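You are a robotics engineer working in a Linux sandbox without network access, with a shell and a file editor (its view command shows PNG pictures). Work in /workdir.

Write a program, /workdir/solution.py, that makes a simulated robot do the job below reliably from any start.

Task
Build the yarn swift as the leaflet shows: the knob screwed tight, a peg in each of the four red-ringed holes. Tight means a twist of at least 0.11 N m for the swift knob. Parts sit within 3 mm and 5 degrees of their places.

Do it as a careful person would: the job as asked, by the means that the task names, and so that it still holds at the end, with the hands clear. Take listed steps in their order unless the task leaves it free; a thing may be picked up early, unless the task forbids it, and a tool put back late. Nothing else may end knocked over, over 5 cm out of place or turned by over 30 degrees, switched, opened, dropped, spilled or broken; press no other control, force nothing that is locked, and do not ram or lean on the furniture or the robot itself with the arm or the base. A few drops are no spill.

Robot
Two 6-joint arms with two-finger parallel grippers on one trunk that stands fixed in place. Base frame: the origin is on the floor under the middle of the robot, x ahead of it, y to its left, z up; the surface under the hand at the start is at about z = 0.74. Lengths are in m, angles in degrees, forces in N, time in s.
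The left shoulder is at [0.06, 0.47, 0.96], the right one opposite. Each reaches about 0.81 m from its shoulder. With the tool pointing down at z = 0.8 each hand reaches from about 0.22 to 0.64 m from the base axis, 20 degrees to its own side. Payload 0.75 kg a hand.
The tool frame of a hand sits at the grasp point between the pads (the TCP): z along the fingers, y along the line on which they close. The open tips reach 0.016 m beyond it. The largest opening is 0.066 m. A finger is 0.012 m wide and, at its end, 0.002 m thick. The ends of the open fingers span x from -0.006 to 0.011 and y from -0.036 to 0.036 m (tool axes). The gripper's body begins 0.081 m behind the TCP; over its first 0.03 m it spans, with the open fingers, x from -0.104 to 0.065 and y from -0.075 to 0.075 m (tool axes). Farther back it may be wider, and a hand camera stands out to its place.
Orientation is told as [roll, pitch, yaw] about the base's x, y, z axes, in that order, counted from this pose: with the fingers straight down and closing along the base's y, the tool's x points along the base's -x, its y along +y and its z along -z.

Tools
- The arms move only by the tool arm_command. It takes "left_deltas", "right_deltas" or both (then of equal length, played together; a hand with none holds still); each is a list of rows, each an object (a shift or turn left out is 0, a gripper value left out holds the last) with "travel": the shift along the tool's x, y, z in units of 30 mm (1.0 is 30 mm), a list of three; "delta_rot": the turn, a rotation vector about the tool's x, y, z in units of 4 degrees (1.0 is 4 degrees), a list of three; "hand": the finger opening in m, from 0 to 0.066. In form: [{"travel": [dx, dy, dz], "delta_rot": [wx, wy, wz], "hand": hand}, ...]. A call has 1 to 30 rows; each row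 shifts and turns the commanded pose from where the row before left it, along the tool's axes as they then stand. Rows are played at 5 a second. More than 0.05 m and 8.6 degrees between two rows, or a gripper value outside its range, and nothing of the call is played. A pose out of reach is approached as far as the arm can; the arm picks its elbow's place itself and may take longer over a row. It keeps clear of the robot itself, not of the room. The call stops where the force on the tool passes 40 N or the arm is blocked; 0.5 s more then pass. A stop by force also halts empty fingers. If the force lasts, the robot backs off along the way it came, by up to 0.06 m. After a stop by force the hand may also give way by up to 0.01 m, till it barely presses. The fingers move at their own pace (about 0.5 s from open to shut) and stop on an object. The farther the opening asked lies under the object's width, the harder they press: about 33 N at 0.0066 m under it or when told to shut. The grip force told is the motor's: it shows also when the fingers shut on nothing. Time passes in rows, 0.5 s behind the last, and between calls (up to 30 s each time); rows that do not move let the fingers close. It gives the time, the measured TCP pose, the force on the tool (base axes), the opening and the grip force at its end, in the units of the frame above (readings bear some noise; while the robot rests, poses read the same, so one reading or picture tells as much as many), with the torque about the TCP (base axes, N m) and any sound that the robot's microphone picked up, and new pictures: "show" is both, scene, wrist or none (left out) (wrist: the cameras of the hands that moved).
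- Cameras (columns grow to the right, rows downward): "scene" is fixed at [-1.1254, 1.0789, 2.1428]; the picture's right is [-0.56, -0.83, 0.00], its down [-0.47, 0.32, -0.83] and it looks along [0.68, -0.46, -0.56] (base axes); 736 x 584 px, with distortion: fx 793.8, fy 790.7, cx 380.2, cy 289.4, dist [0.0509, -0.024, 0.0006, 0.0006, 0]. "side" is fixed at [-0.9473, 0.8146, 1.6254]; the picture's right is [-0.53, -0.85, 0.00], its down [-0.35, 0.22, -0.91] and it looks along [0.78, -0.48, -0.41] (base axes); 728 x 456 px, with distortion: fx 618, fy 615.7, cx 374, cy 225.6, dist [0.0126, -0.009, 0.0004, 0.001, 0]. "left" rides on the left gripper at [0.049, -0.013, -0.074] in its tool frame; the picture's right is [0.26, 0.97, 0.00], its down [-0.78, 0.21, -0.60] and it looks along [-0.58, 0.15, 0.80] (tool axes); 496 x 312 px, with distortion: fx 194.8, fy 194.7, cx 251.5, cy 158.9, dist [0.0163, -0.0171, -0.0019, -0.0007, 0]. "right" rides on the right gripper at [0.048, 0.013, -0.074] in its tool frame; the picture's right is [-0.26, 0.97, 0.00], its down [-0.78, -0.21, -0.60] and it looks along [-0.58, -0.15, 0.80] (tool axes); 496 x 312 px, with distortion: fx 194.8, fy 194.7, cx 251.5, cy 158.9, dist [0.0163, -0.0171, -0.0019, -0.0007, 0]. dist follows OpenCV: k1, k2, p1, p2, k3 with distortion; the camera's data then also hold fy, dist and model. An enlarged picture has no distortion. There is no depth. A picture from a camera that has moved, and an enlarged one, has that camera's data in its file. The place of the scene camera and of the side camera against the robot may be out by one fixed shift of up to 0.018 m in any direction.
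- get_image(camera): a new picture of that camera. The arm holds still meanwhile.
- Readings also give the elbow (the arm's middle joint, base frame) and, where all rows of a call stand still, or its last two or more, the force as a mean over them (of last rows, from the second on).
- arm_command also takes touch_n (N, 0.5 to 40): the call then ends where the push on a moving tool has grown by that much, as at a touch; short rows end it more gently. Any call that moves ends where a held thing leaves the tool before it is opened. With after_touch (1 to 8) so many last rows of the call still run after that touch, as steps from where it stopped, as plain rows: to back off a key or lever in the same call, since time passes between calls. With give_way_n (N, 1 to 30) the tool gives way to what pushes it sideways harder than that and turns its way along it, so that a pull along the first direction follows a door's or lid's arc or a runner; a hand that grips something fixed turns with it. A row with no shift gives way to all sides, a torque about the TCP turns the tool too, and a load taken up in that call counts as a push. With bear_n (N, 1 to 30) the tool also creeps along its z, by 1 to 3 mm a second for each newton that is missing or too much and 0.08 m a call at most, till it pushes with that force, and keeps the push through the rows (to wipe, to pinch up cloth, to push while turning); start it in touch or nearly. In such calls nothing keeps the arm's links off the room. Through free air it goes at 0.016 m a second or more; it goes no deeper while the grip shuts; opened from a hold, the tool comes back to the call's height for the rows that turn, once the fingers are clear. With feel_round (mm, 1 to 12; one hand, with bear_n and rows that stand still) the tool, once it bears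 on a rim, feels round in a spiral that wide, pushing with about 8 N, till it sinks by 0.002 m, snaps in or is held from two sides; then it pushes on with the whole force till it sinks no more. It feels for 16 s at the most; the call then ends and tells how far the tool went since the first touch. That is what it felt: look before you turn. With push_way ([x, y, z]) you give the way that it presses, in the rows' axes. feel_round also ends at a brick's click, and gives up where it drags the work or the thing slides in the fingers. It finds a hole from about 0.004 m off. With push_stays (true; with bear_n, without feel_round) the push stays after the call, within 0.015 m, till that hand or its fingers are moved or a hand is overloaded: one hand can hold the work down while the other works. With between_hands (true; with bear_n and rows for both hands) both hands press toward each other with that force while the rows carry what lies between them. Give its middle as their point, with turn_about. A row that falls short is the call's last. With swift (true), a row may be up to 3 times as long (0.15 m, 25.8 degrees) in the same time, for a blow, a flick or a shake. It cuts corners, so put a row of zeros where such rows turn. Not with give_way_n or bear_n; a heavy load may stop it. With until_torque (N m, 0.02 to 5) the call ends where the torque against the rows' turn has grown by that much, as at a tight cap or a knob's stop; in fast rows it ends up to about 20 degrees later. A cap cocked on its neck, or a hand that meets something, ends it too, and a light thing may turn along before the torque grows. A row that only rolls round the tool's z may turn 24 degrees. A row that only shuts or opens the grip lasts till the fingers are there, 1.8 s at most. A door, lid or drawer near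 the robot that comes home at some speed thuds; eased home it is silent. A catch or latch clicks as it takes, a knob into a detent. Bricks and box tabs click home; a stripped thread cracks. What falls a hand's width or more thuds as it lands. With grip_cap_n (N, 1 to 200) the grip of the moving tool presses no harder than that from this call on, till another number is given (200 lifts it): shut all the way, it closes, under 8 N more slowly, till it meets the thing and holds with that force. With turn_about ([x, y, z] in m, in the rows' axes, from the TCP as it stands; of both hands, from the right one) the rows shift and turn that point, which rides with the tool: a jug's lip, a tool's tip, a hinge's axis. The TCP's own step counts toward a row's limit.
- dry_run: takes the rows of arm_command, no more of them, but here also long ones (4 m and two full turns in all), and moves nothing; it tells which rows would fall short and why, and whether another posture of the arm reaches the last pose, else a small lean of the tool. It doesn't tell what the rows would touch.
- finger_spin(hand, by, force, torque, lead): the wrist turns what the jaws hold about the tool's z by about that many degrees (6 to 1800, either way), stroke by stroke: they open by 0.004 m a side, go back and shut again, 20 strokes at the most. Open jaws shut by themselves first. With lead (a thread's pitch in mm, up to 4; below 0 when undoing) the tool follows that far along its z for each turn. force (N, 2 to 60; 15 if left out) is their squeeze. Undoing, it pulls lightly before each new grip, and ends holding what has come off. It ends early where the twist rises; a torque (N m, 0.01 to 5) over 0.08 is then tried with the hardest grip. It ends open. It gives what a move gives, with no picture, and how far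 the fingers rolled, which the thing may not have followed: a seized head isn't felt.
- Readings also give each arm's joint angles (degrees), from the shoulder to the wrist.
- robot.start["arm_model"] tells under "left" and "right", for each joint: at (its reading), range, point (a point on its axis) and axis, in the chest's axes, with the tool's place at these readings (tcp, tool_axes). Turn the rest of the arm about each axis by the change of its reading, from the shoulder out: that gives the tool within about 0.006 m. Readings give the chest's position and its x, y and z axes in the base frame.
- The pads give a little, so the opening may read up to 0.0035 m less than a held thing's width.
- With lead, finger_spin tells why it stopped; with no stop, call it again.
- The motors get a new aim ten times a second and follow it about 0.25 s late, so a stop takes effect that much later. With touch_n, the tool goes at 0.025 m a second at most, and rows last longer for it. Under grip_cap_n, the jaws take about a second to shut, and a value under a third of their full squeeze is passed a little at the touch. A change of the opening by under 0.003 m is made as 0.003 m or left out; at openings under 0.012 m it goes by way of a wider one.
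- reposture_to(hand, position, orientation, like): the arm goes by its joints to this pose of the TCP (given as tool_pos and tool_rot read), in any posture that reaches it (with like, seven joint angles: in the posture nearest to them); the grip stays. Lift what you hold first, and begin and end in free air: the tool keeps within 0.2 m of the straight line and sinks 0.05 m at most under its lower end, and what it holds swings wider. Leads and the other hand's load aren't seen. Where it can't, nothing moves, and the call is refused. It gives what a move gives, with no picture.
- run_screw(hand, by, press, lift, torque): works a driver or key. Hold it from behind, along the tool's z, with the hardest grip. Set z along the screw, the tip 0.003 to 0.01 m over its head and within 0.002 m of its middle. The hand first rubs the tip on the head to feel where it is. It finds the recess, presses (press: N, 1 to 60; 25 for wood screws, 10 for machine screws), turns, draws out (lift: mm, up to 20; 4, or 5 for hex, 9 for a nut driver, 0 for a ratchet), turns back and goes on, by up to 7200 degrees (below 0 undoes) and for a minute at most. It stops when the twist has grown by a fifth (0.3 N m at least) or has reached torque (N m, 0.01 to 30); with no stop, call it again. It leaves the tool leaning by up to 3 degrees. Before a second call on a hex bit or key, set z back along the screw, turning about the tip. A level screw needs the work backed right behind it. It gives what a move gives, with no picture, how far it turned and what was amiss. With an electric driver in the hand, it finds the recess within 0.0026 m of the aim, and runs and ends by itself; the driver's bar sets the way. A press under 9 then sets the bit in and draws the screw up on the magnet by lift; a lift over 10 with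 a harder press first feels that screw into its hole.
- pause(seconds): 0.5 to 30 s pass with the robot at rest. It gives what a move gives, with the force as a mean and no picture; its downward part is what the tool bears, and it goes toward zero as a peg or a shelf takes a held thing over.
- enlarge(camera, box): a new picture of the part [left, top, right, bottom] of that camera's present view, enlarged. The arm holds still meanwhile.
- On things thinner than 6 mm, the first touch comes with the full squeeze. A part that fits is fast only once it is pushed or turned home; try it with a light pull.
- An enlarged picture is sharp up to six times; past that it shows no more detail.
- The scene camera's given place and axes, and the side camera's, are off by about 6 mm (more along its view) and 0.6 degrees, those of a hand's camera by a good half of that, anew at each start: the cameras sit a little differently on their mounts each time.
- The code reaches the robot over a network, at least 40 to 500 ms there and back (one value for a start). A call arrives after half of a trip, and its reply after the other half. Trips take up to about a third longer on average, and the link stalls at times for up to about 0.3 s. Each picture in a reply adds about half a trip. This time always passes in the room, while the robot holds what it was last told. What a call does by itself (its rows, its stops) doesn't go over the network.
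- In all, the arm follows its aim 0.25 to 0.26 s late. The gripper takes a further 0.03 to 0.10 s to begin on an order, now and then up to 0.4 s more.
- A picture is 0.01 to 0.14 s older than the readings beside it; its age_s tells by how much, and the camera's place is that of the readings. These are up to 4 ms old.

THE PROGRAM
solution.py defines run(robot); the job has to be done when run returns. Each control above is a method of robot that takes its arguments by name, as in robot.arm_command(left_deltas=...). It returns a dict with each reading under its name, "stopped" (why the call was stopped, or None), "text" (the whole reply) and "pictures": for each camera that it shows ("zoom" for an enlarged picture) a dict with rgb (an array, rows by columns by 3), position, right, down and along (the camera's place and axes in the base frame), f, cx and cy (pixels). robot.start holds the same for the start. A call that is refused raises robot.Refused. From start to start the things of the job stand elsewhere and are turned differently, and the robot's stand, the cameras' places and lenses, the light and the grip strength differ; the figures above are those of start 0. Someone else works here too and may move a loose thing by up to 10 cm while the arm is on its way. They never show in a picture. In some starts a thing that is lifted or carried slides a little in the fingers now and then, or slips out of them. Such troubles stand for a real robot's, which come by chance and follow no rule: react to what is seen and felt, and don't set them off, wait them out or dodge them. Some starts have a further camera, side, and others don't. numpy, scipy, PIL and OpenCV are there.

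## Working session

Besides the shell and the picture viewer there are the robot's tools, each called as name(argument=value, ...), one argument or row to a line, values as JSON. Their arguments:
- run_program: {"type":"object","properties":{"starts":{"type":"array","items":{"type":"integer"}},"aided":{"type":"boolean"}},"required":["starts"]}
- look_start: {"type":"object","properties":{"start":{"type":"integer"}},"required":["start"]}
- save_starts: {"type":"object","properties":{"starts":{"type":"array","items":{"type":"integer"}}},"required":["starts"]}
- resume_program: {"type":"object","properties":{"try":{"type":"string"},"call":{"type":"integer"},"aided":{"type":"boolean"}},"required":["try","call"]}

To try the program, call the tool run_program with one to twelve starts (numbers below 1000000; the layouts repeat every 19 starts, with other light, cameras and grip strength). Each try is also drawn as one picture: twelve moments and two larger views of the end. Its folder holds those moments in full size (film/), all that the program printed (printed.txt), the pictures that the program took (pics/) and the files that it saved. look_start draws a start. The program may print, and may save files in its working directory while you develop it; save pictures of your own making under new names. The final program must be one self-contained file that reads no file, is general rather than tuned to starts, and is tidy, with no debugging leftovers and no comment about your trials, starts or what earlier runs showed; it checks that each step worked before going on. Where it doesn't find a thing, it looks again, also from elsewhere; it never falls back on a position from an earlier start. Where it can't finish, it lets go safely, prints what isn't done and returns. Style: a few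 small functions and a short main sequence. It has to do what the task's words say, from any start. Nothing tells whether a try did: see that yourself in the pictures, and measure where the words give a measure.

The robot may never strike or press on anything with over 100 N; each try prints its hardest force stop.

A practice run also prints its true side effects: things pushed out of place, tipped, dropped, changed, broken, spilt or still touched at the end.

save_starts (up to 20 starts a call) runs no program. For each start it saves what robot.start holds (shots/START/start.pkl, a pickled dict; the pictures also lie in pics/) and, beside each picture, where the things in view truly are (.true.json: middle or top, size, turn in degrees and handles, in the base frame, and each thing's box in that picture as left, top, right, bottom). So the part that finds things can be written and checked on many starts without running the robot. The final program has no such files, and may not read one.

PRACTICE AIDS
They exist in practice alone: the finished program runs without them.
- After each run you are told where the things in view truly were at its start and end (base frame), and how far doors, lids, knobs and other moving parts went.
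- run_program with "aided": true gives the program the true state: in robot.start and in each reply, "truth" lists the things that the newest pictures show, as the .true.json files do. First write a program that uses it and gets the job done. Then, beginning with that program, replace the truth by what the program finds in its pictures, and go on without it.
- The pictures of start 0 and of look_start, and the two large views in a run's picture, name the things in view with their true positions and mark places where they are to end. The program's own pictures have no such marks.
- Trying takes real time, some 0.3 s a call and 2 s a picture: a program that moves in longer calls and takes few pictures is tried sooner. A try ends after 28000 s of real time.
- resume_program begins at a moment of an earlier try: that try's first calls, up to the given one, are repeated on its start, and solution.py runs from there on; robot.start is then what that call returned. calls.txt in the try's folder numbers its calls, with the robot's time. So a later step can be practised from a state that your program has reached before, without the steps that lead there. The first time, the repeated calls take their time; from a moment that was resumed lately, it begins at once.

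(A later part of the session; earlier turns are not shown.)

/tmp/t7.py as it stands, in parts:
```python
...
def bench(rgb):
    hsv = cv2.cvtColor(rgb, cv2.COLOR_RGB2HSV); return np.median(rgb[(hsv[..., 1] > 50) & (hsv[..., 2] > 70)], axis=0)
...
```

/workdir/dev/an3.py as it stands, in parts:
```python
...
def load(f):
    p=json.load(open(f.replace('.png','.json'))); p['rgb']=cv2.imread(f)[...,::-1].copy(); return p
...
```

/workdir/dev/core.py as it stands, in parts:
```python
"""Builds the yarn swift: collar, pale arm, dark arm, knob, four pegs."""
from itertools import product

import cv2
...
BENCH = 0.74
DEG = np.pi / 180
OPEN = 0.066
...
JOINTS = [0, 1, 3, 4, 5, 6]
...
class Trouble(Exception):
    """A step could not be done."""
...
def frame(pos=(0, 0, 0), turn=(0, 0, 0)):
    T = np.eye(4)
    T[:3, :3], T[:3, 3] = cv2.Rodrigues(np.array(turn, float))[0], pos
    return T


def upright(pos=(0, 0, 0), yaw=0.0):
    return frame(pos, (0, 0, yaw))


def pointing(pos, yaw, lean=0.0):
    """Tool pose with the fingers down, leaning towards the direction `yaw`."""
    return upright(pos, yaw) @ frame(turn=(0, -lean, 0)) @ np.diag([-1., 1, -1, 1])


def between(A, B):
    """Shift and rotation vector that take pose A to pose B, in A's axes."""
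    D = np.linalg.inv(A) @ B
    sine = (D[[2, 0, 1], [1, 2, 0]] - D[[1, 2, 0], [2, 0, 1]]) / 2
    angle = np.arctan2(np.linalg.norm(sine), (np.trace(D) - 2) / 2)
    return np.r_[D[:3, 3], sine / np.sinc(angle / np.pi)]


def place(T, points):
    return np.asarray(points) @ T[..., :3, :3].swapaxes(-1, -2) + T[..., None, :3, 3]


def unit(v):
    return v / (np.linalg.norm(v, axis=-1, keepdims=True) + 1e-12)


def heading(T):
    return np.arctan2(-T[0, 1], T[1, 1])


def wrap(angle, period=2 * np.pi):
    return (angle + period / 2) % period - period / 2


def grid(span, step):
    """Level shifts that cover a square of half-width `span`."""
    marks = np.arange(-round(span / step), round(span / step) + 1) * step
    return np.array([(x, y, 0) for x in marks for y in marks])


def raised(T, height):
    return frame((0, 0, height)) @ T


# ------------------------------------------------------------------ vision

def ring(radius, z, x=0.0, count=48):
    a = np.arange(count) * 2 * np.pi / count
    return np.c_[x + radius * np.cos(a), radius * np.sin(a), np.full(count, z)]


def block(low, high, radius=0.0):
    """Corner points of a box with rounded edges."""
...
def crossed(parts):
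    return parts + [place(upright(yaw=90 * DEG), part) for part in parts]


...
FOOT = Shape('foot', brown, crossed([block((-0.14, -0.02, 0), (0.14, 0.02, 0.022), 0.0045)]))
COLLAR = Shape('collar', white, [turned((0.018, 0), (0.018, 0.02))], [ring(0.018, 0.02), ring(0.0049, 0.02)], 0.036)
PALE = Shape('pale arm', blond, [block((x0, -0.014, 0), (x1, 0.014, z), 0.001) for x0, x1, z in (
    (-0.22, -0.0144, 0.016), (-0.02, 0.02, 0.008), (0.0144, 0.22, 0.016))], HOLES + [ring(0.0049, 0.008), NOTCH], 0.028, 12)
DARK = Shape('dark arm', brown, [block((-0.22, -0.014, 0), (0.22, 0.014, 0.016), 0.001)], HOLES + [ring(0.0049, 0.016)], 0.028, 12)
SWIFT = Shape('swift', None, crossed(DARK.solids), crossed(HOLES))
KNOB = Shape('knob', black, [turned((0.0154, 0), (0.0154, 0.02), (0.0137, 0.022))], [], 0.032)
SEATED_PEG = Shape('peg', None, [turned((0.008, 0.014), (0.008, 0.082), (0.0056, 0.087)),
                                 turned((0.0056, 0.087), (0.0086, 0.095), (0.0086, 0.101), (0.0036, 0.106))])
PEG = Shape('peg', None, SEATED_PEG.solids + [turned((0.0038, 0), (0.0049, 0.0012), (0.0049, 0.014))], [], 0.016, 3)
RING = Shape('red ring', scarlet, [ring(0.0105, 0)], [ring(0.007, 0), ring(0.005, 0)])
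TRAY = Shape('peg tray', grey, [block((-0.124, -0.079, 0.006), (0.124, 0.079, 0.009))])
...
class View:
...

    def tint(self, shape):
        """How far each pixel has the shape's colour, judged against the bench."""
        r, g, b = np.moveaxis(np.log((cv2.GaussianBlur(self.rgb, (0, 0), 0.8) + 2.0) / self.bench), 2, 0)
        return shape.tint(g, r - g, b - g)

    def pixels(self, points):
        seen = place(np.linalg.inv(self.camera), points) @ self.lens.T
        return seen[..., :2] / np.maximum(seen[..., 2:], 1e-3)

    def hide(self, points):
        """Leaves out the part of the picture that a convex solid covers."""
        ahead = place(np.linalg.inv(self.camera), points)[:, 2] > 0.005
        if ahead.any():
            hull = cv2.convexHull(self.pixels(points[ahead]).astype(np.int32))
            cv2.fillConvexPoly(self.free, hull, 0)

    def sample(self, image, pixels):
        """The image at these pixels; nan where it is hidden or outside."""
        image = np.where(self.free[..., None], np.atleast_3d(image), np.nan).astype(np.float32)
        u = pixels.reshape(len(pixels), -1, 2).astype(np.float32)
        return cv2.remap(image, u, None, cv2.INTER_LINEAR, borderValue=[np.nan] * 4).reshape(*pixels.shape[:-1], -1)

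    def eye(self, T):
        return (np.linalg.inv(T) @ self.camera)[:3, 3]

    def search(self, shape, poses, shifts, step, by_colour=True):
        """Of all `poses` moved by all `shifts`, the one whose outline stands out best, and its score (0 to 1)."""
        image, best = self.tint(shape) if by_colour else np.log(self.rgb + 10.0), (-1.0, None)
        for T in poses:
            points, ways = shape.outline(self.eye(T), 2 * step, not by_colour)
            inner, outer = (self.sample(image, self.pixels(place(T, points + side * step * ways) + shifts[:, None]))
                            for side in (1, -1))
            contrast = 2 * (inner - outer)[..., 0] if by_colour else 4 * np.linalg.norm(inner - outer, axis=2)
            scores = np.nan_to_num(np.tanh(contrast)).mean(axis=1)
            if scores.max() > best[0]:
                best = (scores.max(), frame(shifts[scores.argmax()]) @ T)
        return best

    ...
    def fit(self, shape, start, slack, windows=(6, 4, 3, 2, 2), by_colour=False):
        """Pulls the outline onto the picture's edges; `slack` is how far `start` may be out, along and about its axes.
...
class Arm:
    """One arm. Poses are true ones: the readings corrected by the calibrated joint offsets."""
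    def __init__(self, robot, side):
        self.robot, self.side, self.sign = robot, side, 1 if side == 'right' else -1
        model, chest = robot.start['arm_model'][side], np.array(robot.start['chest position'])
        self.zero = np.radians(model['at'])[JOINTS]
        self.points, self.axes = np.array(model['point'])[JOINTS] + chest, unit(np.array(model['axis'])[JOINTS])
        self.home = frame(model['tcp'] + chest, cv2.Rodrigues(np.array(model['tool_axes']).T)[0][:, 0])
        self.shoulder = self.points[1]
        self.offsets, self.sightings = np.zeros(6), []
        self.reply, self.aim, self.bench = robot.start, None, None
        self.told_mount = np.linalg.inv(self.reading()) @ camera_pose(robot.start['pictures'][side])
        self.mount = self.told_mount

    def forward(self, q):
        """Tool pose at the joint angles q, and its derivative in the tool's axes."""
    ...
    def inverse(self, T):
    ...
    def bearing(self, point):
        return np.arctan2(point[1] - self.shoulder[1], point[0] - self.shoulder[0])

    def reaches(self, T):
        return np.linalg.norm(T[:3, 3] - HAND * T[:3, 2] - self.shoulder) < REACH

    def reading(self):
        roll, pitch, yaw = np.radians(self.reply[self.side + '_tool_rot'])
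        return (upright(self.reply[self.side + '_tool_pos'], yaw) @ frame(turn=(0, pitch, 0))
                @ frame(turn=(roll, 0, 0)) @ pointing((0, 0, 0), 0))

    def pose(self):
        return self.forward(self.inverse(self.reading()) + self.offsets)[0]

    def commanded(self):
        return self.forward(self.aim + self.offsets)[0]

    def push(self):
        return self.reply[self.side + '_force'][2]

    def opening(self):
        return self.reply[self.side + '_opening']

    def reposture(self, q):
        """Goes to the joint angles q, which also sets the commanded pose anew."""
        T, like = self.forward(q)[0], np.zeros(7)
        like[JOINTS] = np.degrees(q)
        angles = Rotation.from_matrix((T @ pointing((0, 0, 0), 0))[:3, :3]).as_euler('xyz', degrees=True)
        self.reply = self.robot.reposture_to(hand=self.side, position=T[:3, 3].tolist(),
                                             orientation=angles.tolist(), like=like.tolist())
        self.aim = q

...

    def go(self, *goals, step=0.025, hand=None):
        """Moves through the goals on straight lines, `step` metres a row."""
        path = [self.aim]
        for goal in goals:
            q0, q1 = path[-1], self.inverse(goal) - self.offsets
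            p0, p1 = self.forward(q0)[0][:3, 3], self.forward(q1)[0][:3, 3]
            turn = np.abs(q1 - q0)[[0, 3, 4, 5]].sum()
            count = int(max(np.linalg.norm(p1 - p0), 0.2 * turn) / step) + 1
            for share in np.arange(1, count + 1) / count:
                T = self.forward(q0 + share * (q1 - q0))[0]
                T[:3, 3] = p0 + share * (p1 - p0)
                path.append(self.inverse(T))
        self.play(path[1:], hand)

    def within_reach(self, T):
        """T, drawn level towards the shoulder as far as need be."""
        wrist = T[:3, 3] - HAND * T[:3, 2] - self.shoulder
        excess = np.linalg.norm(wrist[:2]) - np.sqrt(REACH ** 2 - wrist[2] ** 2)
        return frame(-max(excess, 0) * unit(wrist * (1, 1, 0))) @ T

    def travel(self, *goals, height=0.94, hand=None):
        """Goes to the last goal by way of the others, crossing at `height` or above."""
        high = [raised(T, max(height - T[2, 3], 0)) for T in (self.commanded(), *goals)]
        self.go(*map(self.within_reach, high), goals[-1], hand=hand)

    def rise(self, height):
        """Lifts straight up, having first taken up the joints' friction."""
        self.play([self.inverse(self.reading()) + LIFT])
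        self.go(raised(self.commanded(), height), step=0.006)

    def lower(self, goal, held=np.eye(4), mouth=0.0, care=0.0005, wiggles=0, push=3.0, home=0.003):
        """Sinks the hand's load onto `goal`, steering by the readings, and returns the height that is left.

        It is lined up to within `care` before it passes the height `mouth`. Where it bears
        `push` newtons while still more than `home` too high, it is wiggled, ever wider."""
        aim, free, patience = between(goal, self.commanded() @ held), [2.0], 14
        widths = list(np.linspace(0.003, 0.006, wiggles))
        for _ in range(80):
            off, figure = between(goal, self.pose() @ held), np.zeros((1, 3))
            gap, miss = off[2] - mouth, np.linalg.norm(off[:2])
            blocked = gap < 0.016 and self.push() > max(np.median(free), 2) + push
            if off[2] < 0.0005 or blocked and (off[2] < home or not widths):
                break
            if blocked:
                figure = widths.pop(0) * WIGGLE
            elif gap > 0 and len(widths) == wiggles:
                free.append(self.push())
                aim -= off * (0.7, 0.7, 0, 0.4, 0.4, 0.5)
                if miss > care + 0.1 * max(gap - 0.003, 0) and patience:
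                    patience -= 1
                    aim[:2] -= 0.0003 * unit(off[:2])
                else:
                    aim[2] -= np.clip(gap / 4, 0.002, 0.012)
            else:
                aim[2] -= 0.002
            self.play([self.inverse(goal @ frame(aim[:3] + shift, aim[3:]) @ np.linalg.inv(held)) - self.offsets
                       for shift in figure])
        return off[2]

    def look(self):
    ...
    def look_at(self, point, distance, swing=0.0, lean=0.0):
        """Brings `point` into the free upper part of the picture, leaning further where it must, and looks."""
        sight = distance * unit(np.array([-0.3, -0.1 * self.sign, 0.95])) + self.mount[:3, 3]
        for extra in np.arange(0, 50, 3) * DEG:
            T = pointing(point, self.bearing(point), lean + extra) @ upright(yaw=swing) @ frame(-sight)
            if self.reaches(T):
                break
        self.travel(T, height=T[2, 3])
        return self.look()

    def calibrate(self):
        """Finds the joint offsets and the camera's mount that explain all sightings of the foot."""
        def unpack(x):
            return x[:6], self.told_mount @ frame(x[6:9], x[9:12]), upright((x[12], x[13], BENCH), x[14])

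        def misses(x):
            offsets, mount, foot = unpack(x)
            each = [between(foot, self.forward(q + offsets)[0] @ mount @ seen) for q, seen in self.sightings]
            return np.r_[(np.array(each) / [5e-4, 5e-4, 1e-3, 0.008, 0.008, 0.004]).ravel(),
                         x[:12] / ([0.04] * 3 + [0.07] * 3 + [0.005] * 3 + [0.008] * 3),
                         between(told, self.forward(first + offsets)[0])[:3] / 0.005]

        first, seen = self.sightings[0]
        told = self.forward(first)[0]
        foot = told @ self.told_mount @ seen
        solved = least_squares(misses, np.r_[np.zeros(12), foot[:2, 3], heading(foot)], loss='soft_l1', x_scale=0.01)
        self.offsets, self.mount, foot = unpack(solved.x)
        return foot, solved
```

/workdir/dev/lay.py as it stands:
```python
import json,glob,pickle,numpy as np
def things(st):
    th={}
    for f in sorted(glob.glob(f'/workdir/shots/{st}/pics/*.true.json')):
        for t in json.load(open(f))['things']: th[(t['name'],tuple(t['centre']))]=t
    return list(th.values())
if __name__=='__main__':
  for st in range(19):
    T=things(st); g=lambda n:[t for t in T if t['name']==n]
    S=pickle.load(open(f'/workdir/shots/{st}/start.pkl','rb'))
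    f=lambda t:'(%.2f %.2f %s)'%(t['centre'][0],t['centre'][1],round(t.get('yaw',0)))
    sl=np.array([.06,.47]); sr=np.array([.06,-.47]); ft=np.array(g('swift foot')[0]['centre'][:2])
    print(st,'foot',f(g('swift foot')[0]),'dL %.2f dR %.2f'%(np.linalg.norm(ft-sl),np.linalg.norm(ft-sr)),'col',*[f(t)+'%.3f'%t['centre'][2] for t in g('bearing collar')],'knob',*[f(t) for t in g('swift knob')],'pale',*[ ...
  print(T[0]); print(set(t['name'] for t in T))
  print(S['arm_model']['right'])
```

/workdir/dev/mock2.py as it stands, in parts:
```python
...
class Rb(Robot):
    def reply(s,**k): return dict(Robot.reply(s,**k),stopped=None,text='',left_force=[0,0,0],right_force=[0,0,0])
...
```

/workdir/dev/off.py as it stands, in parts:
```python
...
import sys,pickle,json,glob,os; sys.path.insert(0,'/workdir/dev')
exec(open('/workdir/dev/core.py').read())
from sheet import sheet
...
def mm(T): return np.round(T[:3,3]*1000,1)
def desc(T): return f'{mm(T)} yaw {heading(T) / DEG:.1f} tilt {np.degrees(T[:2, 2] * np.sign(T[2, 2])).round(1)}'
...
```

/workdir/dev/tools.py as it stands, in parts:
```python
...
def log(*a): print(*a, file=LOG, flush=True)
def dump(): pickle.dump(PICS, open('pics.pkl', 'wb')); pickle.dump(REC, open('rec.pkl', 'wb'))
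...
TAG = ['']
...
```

```bash
cd /workdir
python3 - <<'E'
s=open('dev/core.py').read()
s=s.replace('''def grid(span, step):
    """Level shifts that cover a square of half-width `span`."""
    marks = np.arange(-round(span / step), round(span / step) + 1) * step
    return np.array([(x, y, 0) for x in marks for y in marks])
''','''def grid(span, step, length=0.0):
    """Level shifts that cover a square of half-width `span`, drawn out along x by `length`."""
    xs, ys = (np.arange(-round(half / step), round(half / step) + 1) * step for half in (span + length, span))
    return np.array([(x, y, 0) for x in xs for y in ys])
''')
s=s.replace('''def raised(T, height):
    return frame((0, 0, height)) @ T
''','''def raised(T, height):
    return frame((0, 0, height)) @ T


def turns(T, degrees):
    return [T @ upright(yaw=angle * DEG) for angle in degrees]


def facing(T, yaw, period):
    """T turned by a whole number of periods so that it heads nearest to `yaw`."""
    return upright(T[:3, 3], yaw + wrap(heading(T) - yaw, period))
''')
s=s.replace('''        self.reply, self.aim, self.bench = robot.start, None, None
''','''        self.reply, self.aim, self.bench, self.parked = robot.start, None, None, False
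        self.foot = None                                # where this arm last saw the foot
        self.load = self.held = self.origin = None      # the part in the hand, its pose there, where it came from
''')
a=s.index("    def reposture(self"); b=s.index("    def go(self")
s=s[:a]+'''    def call(self, control, **arguments):
        """Uses one of the robot's controls and tells why it stopped, if it did."""
        try:
            self.reply, self.parked = getattr(self.robot, control)(**arguments), False
        except self.robot.Refused as refusal:
            raise Trouble(f'the {self.side} arm refused: {refusal}')
        if self.reply['stopped']:
            self.aim = self.inverse(self.reading())
        return self.reply['stopped']

    def reposture(self, q):
        """Goes to the joint angles q, which also sets the commanded pose anew."""
        T, like = self.forward(q)[0], np.zeros(7)
        like[JOINTS] = np.degrees(q)
        angles = Rotation.from_matrix((T @ pointing((0, 0, 0), 0))[:3, :3]).as_euler('xyz', degrees=True)
        if self.call('reposture_to', hand=self.side, position=T[:3, 3].tolist(),
                     orientation=angles.tolist(), like=like.tolist()):
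            raise Trouble(f'the {self.side} arm {self.reply["stopped"]}')
        self.aim = q

    def park(self):
        if not self.parked:
            if self.aim is not None:
                self.go(self.within_reach(raised(self.commanded(), max(0.99 - self.commanded()[2, 3], 0))), hand=OPEN)
            self.reposture(self.inverse(pointing((0.3, -0.55 * self.sign, 1.02), 0)))
            self.parked = True

    def play(self, path, hand=None):
        """Commands the joint angles in `path`, one row each, and lets the arm come to rest."""
        poses = [self.forward(q)[0] for q in [self.aim, *path]]
        steps = [between(a, b) for a, b in zip(poses, poses[1:])] + [np.zeros(6)] * 2
        rows = [{'travel': (s[:3] / 0.03).tolist(), 'delta_rot': (s[3:] / (4 * DEG)).tolist()} for s in steps]
        if hand is not None:
            rows[0]['hand'] = hand
        for i in range(0, len(rows), 30):
            if self.call('arm_command', **{self.side + '_deltas': rows[i:i + 30]}):
                raise Trouble(f'the {self.side} arm {self.reply["stopped"]}')
        self.aim = [self.aim, *path][-1]

    def roll(self, angle, **limits):
        """Turns the last joint to `angle`, and tells whether something stopped it."""
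        by = (angle - self.aim[5]) / DEG
        count = int(abs(by) / 23) + 1
        self.aim = np.r_[self.aim[:5], angle]
        rows = [{'delta_rot': [0, 0, by / count / 4]}] * count + [{}]
        return self.call('arm_command', **{self.side + '_deltas': rows}, **limits)

'''+s[b:]
s=s.replace('''            if off[2] < 0.0005 or blocked and (off[2] < home or not widths):
''','''            if off[2] < 0.0005 or self.push() > 16 or blocked and (off[2] < home or not widths):
''')
s=s.replace('''    def opening(self):''','''    def twist(self):
        return self.reply[self.side + '_wrist_torque'][2]

    def opening(self):''')
s=s.replace('''        self.travel(T, height=T[2, 3])
        return self.look()''','''        self.travel(T, height=T[2, 3], hand=OPEN)
        return self.look()''')
s=s.replace("        return foot, solved\n","        self.foot = foot\n        return solved.cost\n")
s=s.replace('''        """Finds the joint offsets and the camera's mount that explain all sightings of the foot."""''','''        """Finds the joint offsets and the camera's mount that explain all sightings of the foot; returns the misfit."""''')
s=s.replace('''        self.offsets, self.mount, foot = unpack(solved.x)
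        self.foot = foot
''','''        self.offsets, self.mount, self.foot = unpack(solved.x)
''')
open('dev/core.py','w').write(s)
E
cat > dev/main.py <<'E'


# ----------------------------------------------------------------- finding

WORK = upright((0.418, -0.03, BENCH), 55 * DEG)     # where both hands reach and the swift turns clear of everything
LEGS, ARMS, TOP, TIP = 0.022, 0.042, 0.058, 0.07    # heights: top of the legs, bottom and top of the arms, spindle's tip
RACK = [upright((x, -0.035, 0.01)) for x in (-0.09, -0.03, 0.03, 0.09)]     # the pegs' places in their tray
LOOKOUTS = {'left': [(0.5, 0.33, -105), (0.5, 0.44, -105), (0.44, 0.2, -105), (0.44, 0.3, -20),
                     (0.42, 0.05, -105), (0.42, 0.05, -20)],
            'right': [(0.44, -0.29, 100), (0.44, -0.19, 100), (0.44, -0.39, 100), (0.44, -0.25, 15),
                      (0.44, -0.03, 100), (0.44, -0.03, 15)]}


def sight_foot(arm, view, poses, shifts, step):
    score, T = view.search(FOOT, poses, shifts, step)
    T, share = view.fit(FOOT, T, (0.02, 0.02, 0.02, 0.1, 0.1, 0.1), (12, 8, 6, 4, 3, 2, 2), by_colour=True)
    log('foot', round(score, 2), round(share, 2), desc(T))
    if score > 0.3 and share > 0.5:
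        arm.sightings.append((view.joints, np.linalg.inv(view.camera) @ T))
        return True


def survey(arm):
    """Finds the foot and calibrates the arm on it, looking from many sides."""
    arm.sightings = []
    for point in WORK[:3, 3] + [(0, 0.04, 0), (0.1, 0.1, 0), (-0.07, 0.13, 0), (0.12, -0.05, 0)]:
        if sight_foot(arm, arm.look_at(point, 0.34), turns(upright(point), range(0, 90, 5)), grid(0.18, 0.012), 0.012):
            break
    else:
        raise Trouble('the foot is not in sight')
    misfit = arm.calibrate()
    for distance, swing, lean in ((0.26, 0, 0), (0.2, 60, 0), (0.28, 90, 15), (0.19, 0, 0),
                                  (0.2, -60, 0), (0.28, -90, 15), (0.3, -30, 25), (0.19, 20, 28)):
        view = arm.look_at(arm.foot[:3, 3], distance, swing * DEG, lean * DEG)
        sight_foot(arm, view, turns(arm.foot, range(-9, 10, 3)), grid(0.04, 0.008), 0.008)
        misfit = arm.calibrate()
    log('CAL', arm.side, desc(arm.foot), np.degrees(arm.offsets), mm(np.linalg.inv(arm.told_mount) @ arm.mount), round(misfit, 1), len(arm.sightings))
    if misfit > 60 or len(arm.sightings) < 7:
        raise Trouble('the sightings of the foot do not agree')


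def locate_foot(arm, view, span=0.012, turn=3):
    score, T = view.search(FOOT, turns(arm.foot, range(-turn, turn + 1, 3)), grid(span, 0.004), 0.005)
    T, share = view.fit(FOOT, T, (0.01, 0.01, 0.001, 0.004, 0.004, 0.05), by_colour=True)
    log('foot at', round(score, 2), round(share, 2), desc(T)); PICS[-1]['lying'] = (FOOT.name, T, arm.foot)
    if share < 0.25:
        raise Trouble('the foot is not where it was')
    arm.foot = upright((*T[:2, 3], BENCH), heading(T))
    return arm.foot


def locate(view, shape, near, span=0.012, turn=0, height=0.003):
    """Where a part stands that is known to within `span` metres, `turn` degrees and `height` metres."""
    score, T = view.search(shape, turns(near, np.arange(-turn, turn + 0.1, 0.5)), grid(span, 0.002), 0.002, by_colour=False)
    T, share = view.fit(shape, T, (0.005, 0.005, height, height, height, 0.02))
    log('lying', shape.name, round(score, 2), round(share, 2), desc(T)); PICS[-1]['lying'] = (shape.name, T, near)
    if share < 0.45:
        raise Trouble(f'the {shape.name} is not where it was')
    return upright(T[:3, 3], heading(T))


def scan(arm):
    """Pictures of the arm's side of the bench, from one lookout after another."""
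    for x, y, yaw in LOOKOUTS[arm.side]:
        point = np.array([x, y, BENCH])
        yield point, arm.look_at(point, 0.37, arm.bearing(point) - yaw * DEG)


def find(arm, shape):
    """Looks for a loose part and makes sure of it from close by."""
    for point, view in scan(arm):
        middle = upright(point + (0, 0, 0.004))
        if shape in (PALE, DARK):
            score, T = view.search(shape, turns(middle, range(-90, 90, 2)), grid(0.18, 0.008), 0.006)
            shifts = grid(0.012, 0.002, 0.08) @ T[:3, :3].T
            T = view.search(shape, turns(T, np.arange(-3, 3.1, 0.5)), shifts, 0.002, by_colour=False)[1]
        else:
            score, T = view.search(shape, [frame(shift) @ middle for shift in grid(0.16, 0.08)], grid(0.04, 0.003), 0.0035)
        log('find', shape.name, round(score, 2), desc(T)); PICS[-1]['lying'] = (shape.name, T, T)
        if score > (0.78 if shape is KNOB else 0.5):
            with suppress(Trouble):
                close = 0.2 if shape in (PALE, DARK) else 0.28
                return locate(arm.look_at(T[:3, 3], close), shape, T, 0.016, 2 * (shape in (PALE, DARK)))
    raise Trouble(f'the {shape.name} is not in sight')


def find_tray(arm):
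    """The peg tray, with its rack on the side of negative y."""
    for point, view in scan(arm):
        score, T = view.search(TRAY, turns(upright(point), range(-90, 90, 4)), grid(0.2, 0.008), 0.008)
        T, share = view.fit(TRAY, T, (0.01, 0.01, 0.0002, 0.001, 0.001, 0.1), (8, 6, 4, 3), by_colour=True)
        log('tray', round(score, 2), round(share, 2), desc(T)); PICS[-1]['lying'] = (TRAY.name, T, T)
        if score > 0.55:
            T = upright(T[:3, 3], heading(T))
            return min(turns(T, (0, 180)), key=lambda T: view.colour(grey, place(T, grid(0, 0.005, 0.1) + RACK[0][:3, 3] * (0, 1, 2))))
    raise Trouble('the peg tray is not in sight')


def locate_swift(arm, near):
    """The crossed arms, heading along the end of the pale one that is nearest to the heading of `near`."""
    view = arm.look_at(near[:3, 3], 0.33)
    T = view.search(SWIFT, turns(near, range(0, 90, 2)), grid(0.02, 0.004), 0.004, by_colour=False)[1]
    T = locate(view, SWIFT, T, 0.006, 2, 0.0002)
    T = max(turns(T, (0, 90)), key=lambda T: view.colour(blond, place(T, grid(0, 0.005, 0.1) + (0, 0, 0.016))))
    return facing(T, heading(near), np.pi)


def locate_ring(view, near, span):
    score, T = view.search(RING, [near], grid(span, 0.001), 0.0012)
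    log('ring', round(score, 2), desc(T)); PICS[-1]['lying'] = (RING.name, T, near)
    if score < 0.1:
        raise Trouble('the red ring is not in sight')
    return T


def in_hand(arm):
    """Takes a picture and finds in it how the part lies in the hand; the part is then left out of the view."""
    view, shape = arm.look(), arm.load
    pads, before = view.tool @ frame((0.004, 0, 0.01)), view.tool @ arm.held
    poses = [pads @ frame(turn=(0, angle * DEG, 0)) @ np.linalg.inv(pads) @ before
             for angle in np.arange(-shape.sway, shape.sway + 1, 1.5)]
    score, T = view.search(shape, poses, grid(0.005, 0.00125)[:, [0, 2, 1]] @ view.tool[:3, :3].T, 0.001, by_colour=False)
    T, share = view.fit(shape, T, (0.004, 0.002, 0.003, 0.005, 0.0005 + 0.002 * shape.sway, 0.005), (5, 3, 2, 2))
    d = between(before, T); log('held', shape.name, round(score, 2), round(share, 2), d[:3] * 1000, np.degrees(d[3:]), mm(np.linalg.inv(view.tool) @ T)); PICS[-1]['held'] = (shape.name, T, before)
    if share < 0.3:
        raise Trouble(f'the {shape.name} does not sit right in the hand')
    for solid in shape.solids:
        view.hide(place(T, solid + 0.001 * unit(solid - solid.mean(axis=0))))
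    slide, sight = between(T, before)[0], view.eye(T) - (0, 0, 0.012)
    if shape in (PALE, DARK) and abs(slide) < 0.003:    # an arm's distance from the camera is seen poorly
        T = T @ frame(sight * slide / sight[0])
    arm.held = np.linalg.inv(view.tool) @ T
    return view


# ---------------------------------------------------------------- handling

HAND_BOXES = np.array([(-0.008, 0.012, 0.006, 0.0, 0.018), (-0.02, 0.02, 0.02, -0.035, 0.0),
                       (-0.03, 0.03, 0.03, -0.081, -0.035), (0.03, 0.067, 0.01, -0.1, -0.063),
                       (-0.04, 0.04, 0.05, -0.2, -0.081), (-0.104, 0.067, 0.05, -0.2, -0.105)])


def rim(length, width, height):
    """Points along the upper edges of a box."""
    points = grid(width, 0.004, length - width)
    return points[(np.abs(points) > (length - 0.003, width - 0.003, 1)).any(axis=1)] + (0, 0, height)


def obstacles(foot, tray, pegs, swift=None):
    """Points on the things that the hand has to keep clear of."""
    peg = np.vstack([ring(0.009, z, count=12) for z in np.arange(0.106, 0, -0.01)])
    parts = [place(foot, leg) for leg in crossed([rim(0.14, 0.02, LEGS)])]
    parts += [place(tray, rim(0.128, 0.08, 0.024)), place(tray, rim(0.128, 0.084, 0.024))] + [place(tray @ T, peg) for T in pegs]
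    return np.vstack(parts + [place(swift, bar) for bar in crossed([rim(0.22, 0.016, 0.016)]) if swift is not None])


def choose_grip(arm, point, yaw, leans, opening, obstacles):
    """The tool pose at `point` that keeps clear of the obstacles and heads nearest to `yaw`."""
    back, front, side, top, bottom = HAND_BOXES.T

    def merit(T):
        x, y, z = place(np.linalg.inv(T), obstacles).T[:, :, None]
        gaps = x - np.clip(x, back, front), np.maximum(np.abs(y) - side - opening / 2, 0), z - np.clip(z, top, bottom)
        return (min(np.linalg.norm(gaps, axis=0).min(), 0.007) - 0.001 * abs(heading(T) - yaw) - 0.003 * (1 + T[2, 2])
                - (not arm.reaches(raised(T, 0.04))))

    best = max((pointing(point, arm.bearing(point) + swing * DEG, lean * DEG)
                for swing in range(-130, 131, 10) for lean in leans), key=merit)
    log('grip', desc(best), round(merit(best) * 1000, 1))
    return best


def close_on(arm, part, grip, width, care=0.001):
    """Sinks the open hand to `grip`, a pose in the part's frame, and shuts it."""
    if arm.lower(part, np.linalg.inv(grip), mouth=0.012, care=care) > 0.008:
        raise Trouble('something is in the way of the fingers')
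    arm.play([], hand=0.0)
    if abs(arm.opening() + 0.0013 - width) > 0.003:
        raise Trouble('the fingers have missed')


def take(arm, shape, part, tool, height=0.94):
    """Grips the part with the tool pose `tool`, and lifts it."""
    if shape not in (PALE, DARK):
        part = upright(part[:3, 3], heading(tool))
    grip = np.linalg.inv(part) @ tool
    arm.travel(raised(tool, 0.085 if shape is PEG else 0.06), height=height, hand=shape.width + 0.016)
    seen = locate(arm.look(), SEATED_PEG if shape is PEG else shape, part, height=0.001 if shape is PEG else 0.003)
    if shape not in (PALE, DARK):
        part = seen
    close_on(arm, part, grip, shape.width)
    arm.load, arm.held, arm.origin = shape, np.linalg.inv(arm.pose()) @ part, part
    arm.rise(0.035)
    in_hand(arm)


def carry(arm, goal):
    """Brings the part in the hand to `goal`; the long arms keep to the middle of the bench, away from the leaflet."""
    via = [pointing((0.39, max(T[1, 3], 0.12), 0.88), 0, 15 * DEG) for T in (arm.pose(), goal) if arm.load in (PALE, DARK)]
    arm.travel(*via, goal @ np.linalg.inv(arm.held), height=0.89 if via else 0.94)


def release(arm):
    arm.load = None
    arm.play([], hand=min(arm.opening() + 0.015, OPEN))
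    arm.rise(0.05)


def put_on_spindle(arm, goal, aim_at, mouth, home=0.003):
    """Lines the part in the hand up over `goal`, as `aim_at` finds it in a picture, and lowers it to within `home`."""
    hover = BENCH + TIP + 0.022 - goal[2, 3]
    carry(arm, raised(goal, hover + 0.008))
    for nudge in (0, -0.0015, 0.0015):
        arm.go(raised(goal, hover) @ np.linalg.inv(arm.held), step=0.012)
        goal = upright((*aim_at(in_hand(arm))[:2, 3], goal[2, 3]), heading(goal)); PICS[-1]['goal'] = goal
        first = arm.lower(goal @ frame((nudge, 0, 0)), arm.held, mouth, wiggles=6, home=home)
        in_hand(arm)
        left = between(goal, arm.pose() @ arm.held)[2]
        log('SEAT', arm.load.name, 'nudge', nudge, 'left', round(first * 1000, 1), round(left * 1000, 1), 'off', between(goal, arm.pose() @ arm.held)[:2] * 1000, 'F', arm.push())
        if left < home + 0.0015:
            return goal
        arm.rise(hover - left - 0.01)
    raise Trouble(f'the {arm.load.name} does not go onto the spindle')


def press_home(arm, top):
    """Presses on the crossing with the fingertips astride the spindle, which also tells its height."""
    grip = pointing((0.004, 0, 0.018), 0, 17 * DEG)
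    arm.travel(raised(top @ grip, 0.04), height=0.86, hand=0.016)
    left = arm.lower(raised(top, -0.003), np.linalg.inv(grip), mouth=0.02, care=0.001, wiggles=6, home=0.007)
    log('PRESS', round(left * 1000, 1), arm.push())
    arm.rise(0.05)
    if left > 0.007:
        raise Trouble('the arms do not sit in each other')


def screw_tight(arm, height):
    """Turns the gripped knob clockwise, stroke by stroke, until it holds a twist well above the one asked for."""
    for _ in range(16):
        stop = arm.roll(135 * DEG, until_torque=0.15); log('stroke', desc(arm.pose()), arm.twist(), arm.opening(), round(arm.aim[5] / DEG), stop)
        if stop:
            for _ in range(12):
                arm.roll(arm.aim[5] + 3 * DEG); log('creep', arm.twist())
                if arm.twist() > 0.2:
                    return
        arm.play([], hand=KNOB.width + 0.01)
        arm.roll(-135 * DEG)
        arm.go(raised(arm.commanded(), (height - arm.pose()[2, 3]) / 2), hand=0.0)
        if abs(arm.opening() + 0.002 - KNOB.width) > 0.003:
            raise Trouble('the knob is not on the spindle')
    raise Trouble('the knob does not get tight')


def turn_swift(arm, swift, by):
    """Turns the swift with the open fingers astride one of its arms."""
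    def fork(angle):
        point = place(upright(swift[:3, 3], angle), (0.11, 0, 0.021))[0]
        return pointing(point, arm.bearing(point), 7 * DEG) @ upright(yaw=wrap(arm.bearing(point) - angle - np.pi))

    start = heading(facing(swift, -95 * DEG - by / 2, 90 * DEG))
    arm.travel(raised(fork(start), 0.04), hand=0.05)
    if arm.lower(fork(start) @ pointing((0, 0, 0), 0), pointing((0, 0, 0), 0), mouth=0.012, care=0.002) > 0.006:
        raise Trouble('the fingers do not get astride the arm')
    arm.play([], hand=0.034)
    arm.go(*map(fork, np.linspace(start, start + by + 0.04 * np.sign(by), 10)), step=0.008)
    release(arm)


def put_in_ring(arm, near):
    """Puts the peg in the hand into the ringed hole near `near`. The arm of the swift gives a little under it."""
    carry(arm, raised(near, 0.045))
    for nudge in (0, -0.0015, 0.0015, 0):
        arm.go(raised(near, 0.03) @ np.linalg.inv(arm.held), step=0.012)
        view = in_hand(arm)
        T = view.fit(RING, locate_ring(view, near, 0.03), (0.005, 0.005, 0.0002, 0.002, 0.002, 0.002), (4, 3, 2, 2))[0]
        near = upright(T[:3, 3], heading(near)); PICS[-1]['goal'] = near
        left = arm.lower(near @ frame((nudge, 0, -0.018)), arm.held, 0.018, wiggles=4, home=0.006)
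        view = in_hand(arm)
        shoulder = view.tool @ arm.held @ frame((0, 0, 0.014))
        off = between(shoulder, locate_ring(view, shoulder, 0.014))[:2]
        log('SEAT peg', nudge, 'left', round(left * 1000, 1), 'off', off * 1000, 'F', arm.push(), desc(near))
        if np.linalg.norm(off) < 0.0025:
            return near
        arm.rise(0.025)
    raise Trouble('the peg does not go into its hole')


def let_go(arm):
    """Empties the hand after a trouble: what it still holds goes back to where it came from."""
    arm.aim = arm.inverse(arm.reading())
    if arm.load and arm.opening() > arm.load.width - 0.005:
        with suppress(Trouble):
            arm.rise(0.06)
            carry(arm, raised(arm.origin, 0.04))
            arm.lower(arm.origin, arm.held, mouth=0.016, wiggles=3 * (arm.load is PEG))
    release(arm)
    arm.park()


# ------------------------------------------------------------------- steps

class Job:
    """The steps of the leaflet. Each can be begun anew after a trouble."""

    def __init__(self, robot):
        self.left, self.right = Arm(robot, 'left'), Arm(robot, 'right')
        self.crossing = self.swift = self.spot = self.first = None
        self.knob_on = False

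    def set_foot(self, arm):
        """Slides the foot by one of its legs to the work spot."""
        survey(arm)
        for _ in range(4):
            foot = facing(arm.foot, arm.bearing(arm.foot[:3, 3]), 90 * DEG)
            goal = facing(WORK, heading(foot), 90 * DEG)
            if (np.abs(foot - goal)[:2, 3] < (0.005, 0.008)).all() and abs(heading(foot) - heading(goal)) < 6 * DEG:
                return
            grips = [pointing((-0.045 - lean / 1000, 0, 0.026), 0, lean * DEG) for lean in range(0, 45, 3)]
            grip = next((g for g in grips if all(arm.reaches(raised(T @ g, 0.03)) for T in (foot, goal))), grips[-1])
            arm.travel(raised(foot @ grip, 0.04), height=0.87, hand=OPEN)
            close_on(arm, foot, grip, 0.041, care=0.003)
            held = np.linalg.inv(arm.pose()) @ foot
            arm.go(raised(goal, 0.005) @ np.linalg.inv(held), step=0.008)
            for _ in range(2):
                off = between(goal, arm.pose() @ held) * (1, 1, 0, 0, 0, 1)
                arm.go(arm.commanded() @ held @ frame(-off[:3], -off[3:]) @ np.linalg.inv(held), step=0.004)
            release(arm)
            arm.foot = goal
            locate_foot(arm, arm.look_at(WORK[:3, 3], 0.24), 0.04, 12)
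        raise Trouble('the foot does not stay at the work spot')

    def fit_collar(self, arm):
        survey(arm)
        tray = find_tray(arm)
        collar = find(arm, COLLAR)
        point = collar[:3, 3] + (0, 0, 0.0225)
        take(arm, COLLAR, collar, choose_grip(arm, point, arm.bearing(point), (0, 10, 20), 0.052, obstacles(arm.foot, tray, RACK)))
        goal = upright(arm.foot[:3, 3] + (0, 0, LEGS), arm.bearing(WORK[:3, 3]))
        put_on_spindle(arm, goal, lambda view: locate_foot(arm, view), mouth=0.038)
        release(arm)

    def take_arm(self, arm, shape):
        slat = find(arm, shape)
        slat = facing(slat, arm.bearing(slat[:3, 3]), np.pi)
        take(arm, shape, slat, slat @ pointing((-0.025, 0, 0.0215), 0, 17 * DEG), height=0.88)

    def fit_pale_arm(self, arm):
        locate_foot(arm, arm.look_at(WORK[:3, 3], 0.26), 0.06, 15)
        self.take_arm(arm, PALE)
        put_on_spindle(arm, upright(arm.foot[:3, 3] + (0, 0, ARMS)), lambda view: locate_foot(arm, view), mouth=0.018)
        release(arm)

    def fit_dark_arm(self, arm):
        if self.crossing is None:
            pale = locate(arm.look_at(WORK[:3, 3] + (0, 0, ARMS), 0.25), PALE, upright(arm.foot[:3, 3] + (0, 0, ARMS)), 0.012, 10, 0.0002)
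            self.take_arm(arm, DARK)
            self.crossing = put_on_spindle(arm, pale @ upright(yaw=-90 * DEG), lambda view: locate(view, PALE, pale, 0.01, 2, 0.0002),
                                           mouth=0.016, home=0.012)
            release(arm)
        swift = locate_swift(arm, self.crossing @ upright(yaw=90 * DEG))
        press_home(arm, raised(swift, 0.016) @ upright(yaw=-90 * DEG))
        self.swift = swift

    def take_knob(self, arm):
        """Turns the swift's arms out of the way if need be, and picks the knob up."""
        try:
            knob = find(arm, KNOB)
        except Trouble:
            turn_swift(arm, self.swift, -45 * DEG)
            self.swift = locate_swift(arm, self.swift)
            knob = find(arm, KNOB)
        x, y = between(self.swift, knob)[:2]
        if min(abs(x), abs(y)) < 0.06 and np.hypot(x, y) < 0.28:
            turn_swift(arm, self.swift, wrap(np.arctan2(y, x) + 45 * DEG, 90 * DEG))
            self.swift = locate_swift(arm, self.swift)
        point, others = knob[:3, 3] + (0, 0, 0.0225), obstacles(arm.foot, find_tray(arm), RACK, self.swift)
        take(arm, KNOB, knob, choose_grip(arm, point, arm.bearing(point), (0,), 0.048, others))

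    def fit_knob(self, arm):
        self.swift = locate_swift(arm, self.swift)
        seat = upright(self.swift[:3, 3] + (0, 0, 0.016), arm.bearing(WORK[:3, 3]))
        if self.knob_on:
            grip = pointing((0, 0, 0.0235), 0)
            arm.travel(raised(seat @ grip, 0.05), hand=0.048)
            close_on(arm, seat, grip, KNOB.width)
        else:
            self.take_knob(arm)
            put_on_spindle(arm, seat, lambda view: locate(view, SWIFT, self.swift, 0.01, 5, 0.0002), mouth=0.012, home=0.0105)
            self.knob_on, arm.load = True, None
        screw_tight(arm, seat[2, 3] + 0.0235)
        release(arm)

    def fit_peg(self, arm, number):
        """Turns the next empty ring to one spot, over a leg of the foot, and puts a peg into it there."""
        if self.first is None:
            arm.park()
            self.spot = heading(facing(locate_foot(arm, arm.look_at(WORK[:3, 3], 0.33), 0.03, 45), -135 * DEG, 90 * DEG))
            self.swift = locate_swift(arm, self.swift)
            self.first = heading(facing(upright(yaw=self.spot), heading(self.swift), 90 * DEG))
        for _ in range(4):
            self.swift = locate_swift(arm, self.swift)
            by = wrap(self.first - number * 90 * DEG - heading(self.swift)); log('by', round(by / DEG, 1))
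            if abs(by) < 3.5 * DEG:
                break
            turn_swift(arm, self.swift, by)
            self.swift = self.swift @ upright(yaw=by / 2)
        else:
            raise Trouble('the swift does not turn')
        tray = find_tray(arm)
        peg, others = tray @ RACK[number], obstacles(arm.foot, tray, RACK[number + 1:])
        take(arm, PEG, peg, choose_grip(arm, peg[:3, 3] + (0, 0, 0.06), heading(tray) + 90 * DEG, (15,), 0.032, others))
        hole = put_in_ring(arm, facing(self.swift, self.spot, 90 * DEG) @ upright((0.15, 0, 0.016), np.pi))
        release(arm)
        locate(arm.look(), SEATED_PEG, raised(hole, -0.014), 0.006, height=0.001)

    def attempt(self, arm, step, *arguments):
        """Does one step with one arm, the other parked; after a trouble it lets go and begins the step anew."""
        for _ in range(4):
            try:
                (self.right if arm is self.left else self.left).park()
                if arm.aim is None:
                    arm.park()
                step(arm, *arguments)
                return True
            except Trouble as trouble:
                print(f'Trouble: {trouble}.'); log('TROUBLE', trouble, arm.reply['t'])
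                with suppress(Trouble):
                    let_go(arm)
        return False


def run(robot):
    job = Job(robot)
    steps = [('foot', job.left, job.set_foot), ('collar', job.right, job.fit_collar),
             ('pale arm', job.left, job.fit_pale_arm), ('dark arm', job.left, job.fit_dark_arm),
             ('knob', job.right, job.fit_knob)] + [(f'peg {k + 1}', job.right, job.fit_peg, k) for k in range(4)]
    for k, (name, *step) in enumerate(steps):
        log('==', name, job.left.reply['t'], job.right.reply['t'], round(time.time() - T0)); TAG[0] = name
        if not job.attempt(*step):
            print('Not done:', ', '.join(name for name, *_ in steps[k:]))
            break
    for arm in (job.left, job.right):
        with suppress(Trouble):
            arm.park()
E
python3 - <<'E'
s=open('/workdir/dev/core.py').read()
s=s.replace("from itertools import product\n","from contextlib import suppress\nfrom itertools import product\n")
s=s.replace('''    def tint(self, shape):
        """How far each pixel has the shape's colour, judged against the bench."""
        r, g, b = np.moveaxis(np.log((cv2.GaussianBlur(self.rgb, (0, 0), 0.8) + 2.0) / self.bench), 2, 0)
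        return shape.tint(g, r - g, b - g)
''','''    def tinted(self, tint):
        """How far each pixel has a certain colour, judged against the bench."""
        r, g, b = np.moveaxis(np.log((cv2.GaussianBlur(self.rgb, (0, 0), 0.8) + 2.0) / self.bench), 2, 0)
        return tint(g, r - g, b - g)

    def colour(self, tint, points):
        """How far the points in view have that colour, on average."""
        values = self.sample(self.tinted(tint), self.pixels(points))
        return np.nansum(values) / max(np.isfinite(values).sum(), 1)
''')
s=s.replace("self.tint(shape)","self.tinted(shape.tint)")
open('/workdir/dev/core.py','w').write(s)
E
cat > dev/tail.py <<'E'
_run = run; T0 = time.time()
def run(robot):
    try: _run(robot); log('END', round(time.time() - T0))
    finally: dump()
E
cat dev/mock2.py dev/mock.py dev/watchdog.py; sed -i 's/^SH={.*/SH={s.name:s for s in (FOOT,COLLAR,PALE,DARK,KNOB,PEG,RING,SWIFT,TRAY)}/' dev/off.py
```

```text
"""Runs solution.py against the kinematic stand-in with vision stubbed by the guess."""
import sys; sys.path.insert(0,'/workdir/dev')
from mock import *
os.makedirs('/tmp/mock',exist_ok=True); os.chdir('/tmp/mock')
class Rb(Robot):
    def reply(s,**k): return dict(Robot.reply(s,**k),stopped=None,text='',left_force=[0,0,0],right_force=[0,0,0])
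    def arm_command(s,**k):
        r=Robot.arm_command(s,**k)
        for h in s.K:
            if s.r[h+'_opening']==0:
                f=sys._getframe(1)
                while f and 'shape' not in f.f_locals: f=f.f_back
                r[h+'_opening']=s.r[h+'_opening']=f.f_locals['shape'].width-0.001 if f else 0.04
        return r
    def get_image(s,camera):
        p=dict(s.start['pictures'][camera]); P0,Ra=pose(s.start,camera); P1,Rb_=s.P[camera]; D=Rb_@Ra.T
        p['position']=P1+D@(np.array(p['position'])-P0)
        for k in('right','down','along'): p[k]=D@np.array(p[k])
        return s.reply(pictures={camera:p})
for st in sys.argv[1:]:
    g={}; exec(compile(open('/workdir/solution.py').read(),'solution.py','exec'),g); rb=Rb(int(st)); t=time.time()
    g['View'].search=lambda s,shape,poses,*a,**k:(1.0,poses[len(poses)//2]); g['View'].fit=lambda s,shape,T,*a,**k:(T,1.0)
    g['run'](rb); print(st,'ok',rb.n,'calls',round(time.time()-t,1),'s')
"""Kinematic stand-in: catches hangs and typos before a real try."""
import sys,os,pickle,json,glob,time; sys.path.insert(0,'/workdir/dev')
from kin import *
class Robot:
    class Refused(Exception): pass
    def __init__(s,st):
        s.start=pickle.load(open(f'/workdir/shots/{st}/start.pkl','rb')); th={}
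        for f in glob.glob(f'/workdir/shots/{st}/pics/*.true.json'):
            for t in json.load(open(f))['things']: th[(t['name'],tuple(t['centre']))]=t
        s.start['truth']=list(th.values()); s.r=dict(s.start); s.K={h:Kin(s.start,h) for h in('left','right')}
        s.q={h:qread(s.start,h) for h in s.K}; s.P={h:pose(s.start,h) for h in s.K}; s.n=0
    def put(s,h,p,R,q=None):
        s.P[h]=p,R; s.q[h]=s.K[h].ik(p,R,s.q[h] if q is None else q); a=np.zeros(7); a[J]=np.degrees(s.q[h])
        if np.linalg.norm(s.K[h].fk(s.q[h])[0]-p)>1e-4: print('UNREACHABLE',h,p)
        s.r.update({h+'_tool_pos':list(p),h+'_tool_rot':list(Rot.from_matrix(R@R0).as_euler('xyz',degrees=True)),h+'_joint angles':list(a)})
    def reply(s,**k): s.n+=1; return dict(s.r,**k)
    def arm_command(s,**k):
        for h in s.K:
            rows=k.get(h+'_deltas',[]); assert len(rows)<=30
            for row in rows:
                p,R=s.P[h]; t=np.array(row.get('travel',[0,0,0]))*0.03; w=np.array(row.get('delta_rot',[0,0,0]))*4
                assert np.linalg.norm(t)<=0.05 and (np.linalg.norm(w)<=8.6 or np.abs(w[:2]).max()<1e-9),row
                s.put(h,p+R@t,R@rv(np.radians(w)))
                if 'hand' in row: s.r[h+'_opening']=row['hand']
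        return s.reply()
    def reposture_to(s,hand,position,orientation,like): s.put(hand,np.array(position),Rot.from_euler('xyz',orientation,degrees=True).as_matrix()@R0,np.radians(like)[J]); return s.reply()
    def get_image(s,camera): return s.reply(pictures={camera:s.start['pictures'][camera]})
    def enlarge(s,camera,box): return s.reply(pictures={'zoom':s.start['pictures'][camera]})
    def __getattr__(s,n): return lambda **k:s.reply()
if __name__=='__main__':
    os.makedirs('/tmp/mock',exist_ok=True); os.chdir('/tmp/mock')
    for st in sys.argv[1:]:
        g={}; exec(compile(open('/workdir/solution.py').read(),'solution.py','exec'),g); rb=Robot(int(st)); t=time.time(); g['run'](rb); print(st,'ok',rb.n,'calls',round(time.time()-t,1),'s')
import threading as _th, os as _os, signal as _sg
def _alarm(*a): raise SystemExit('watchdog')
try: _sg.signal(_sg.SIGALRM,_alarm); _sg.alarm(WATCH)
except Exception: pass
_t=_th.Timer(WATCH+20,lambda:_os._exit(3)); _t.daemon=True; _t.start()
```

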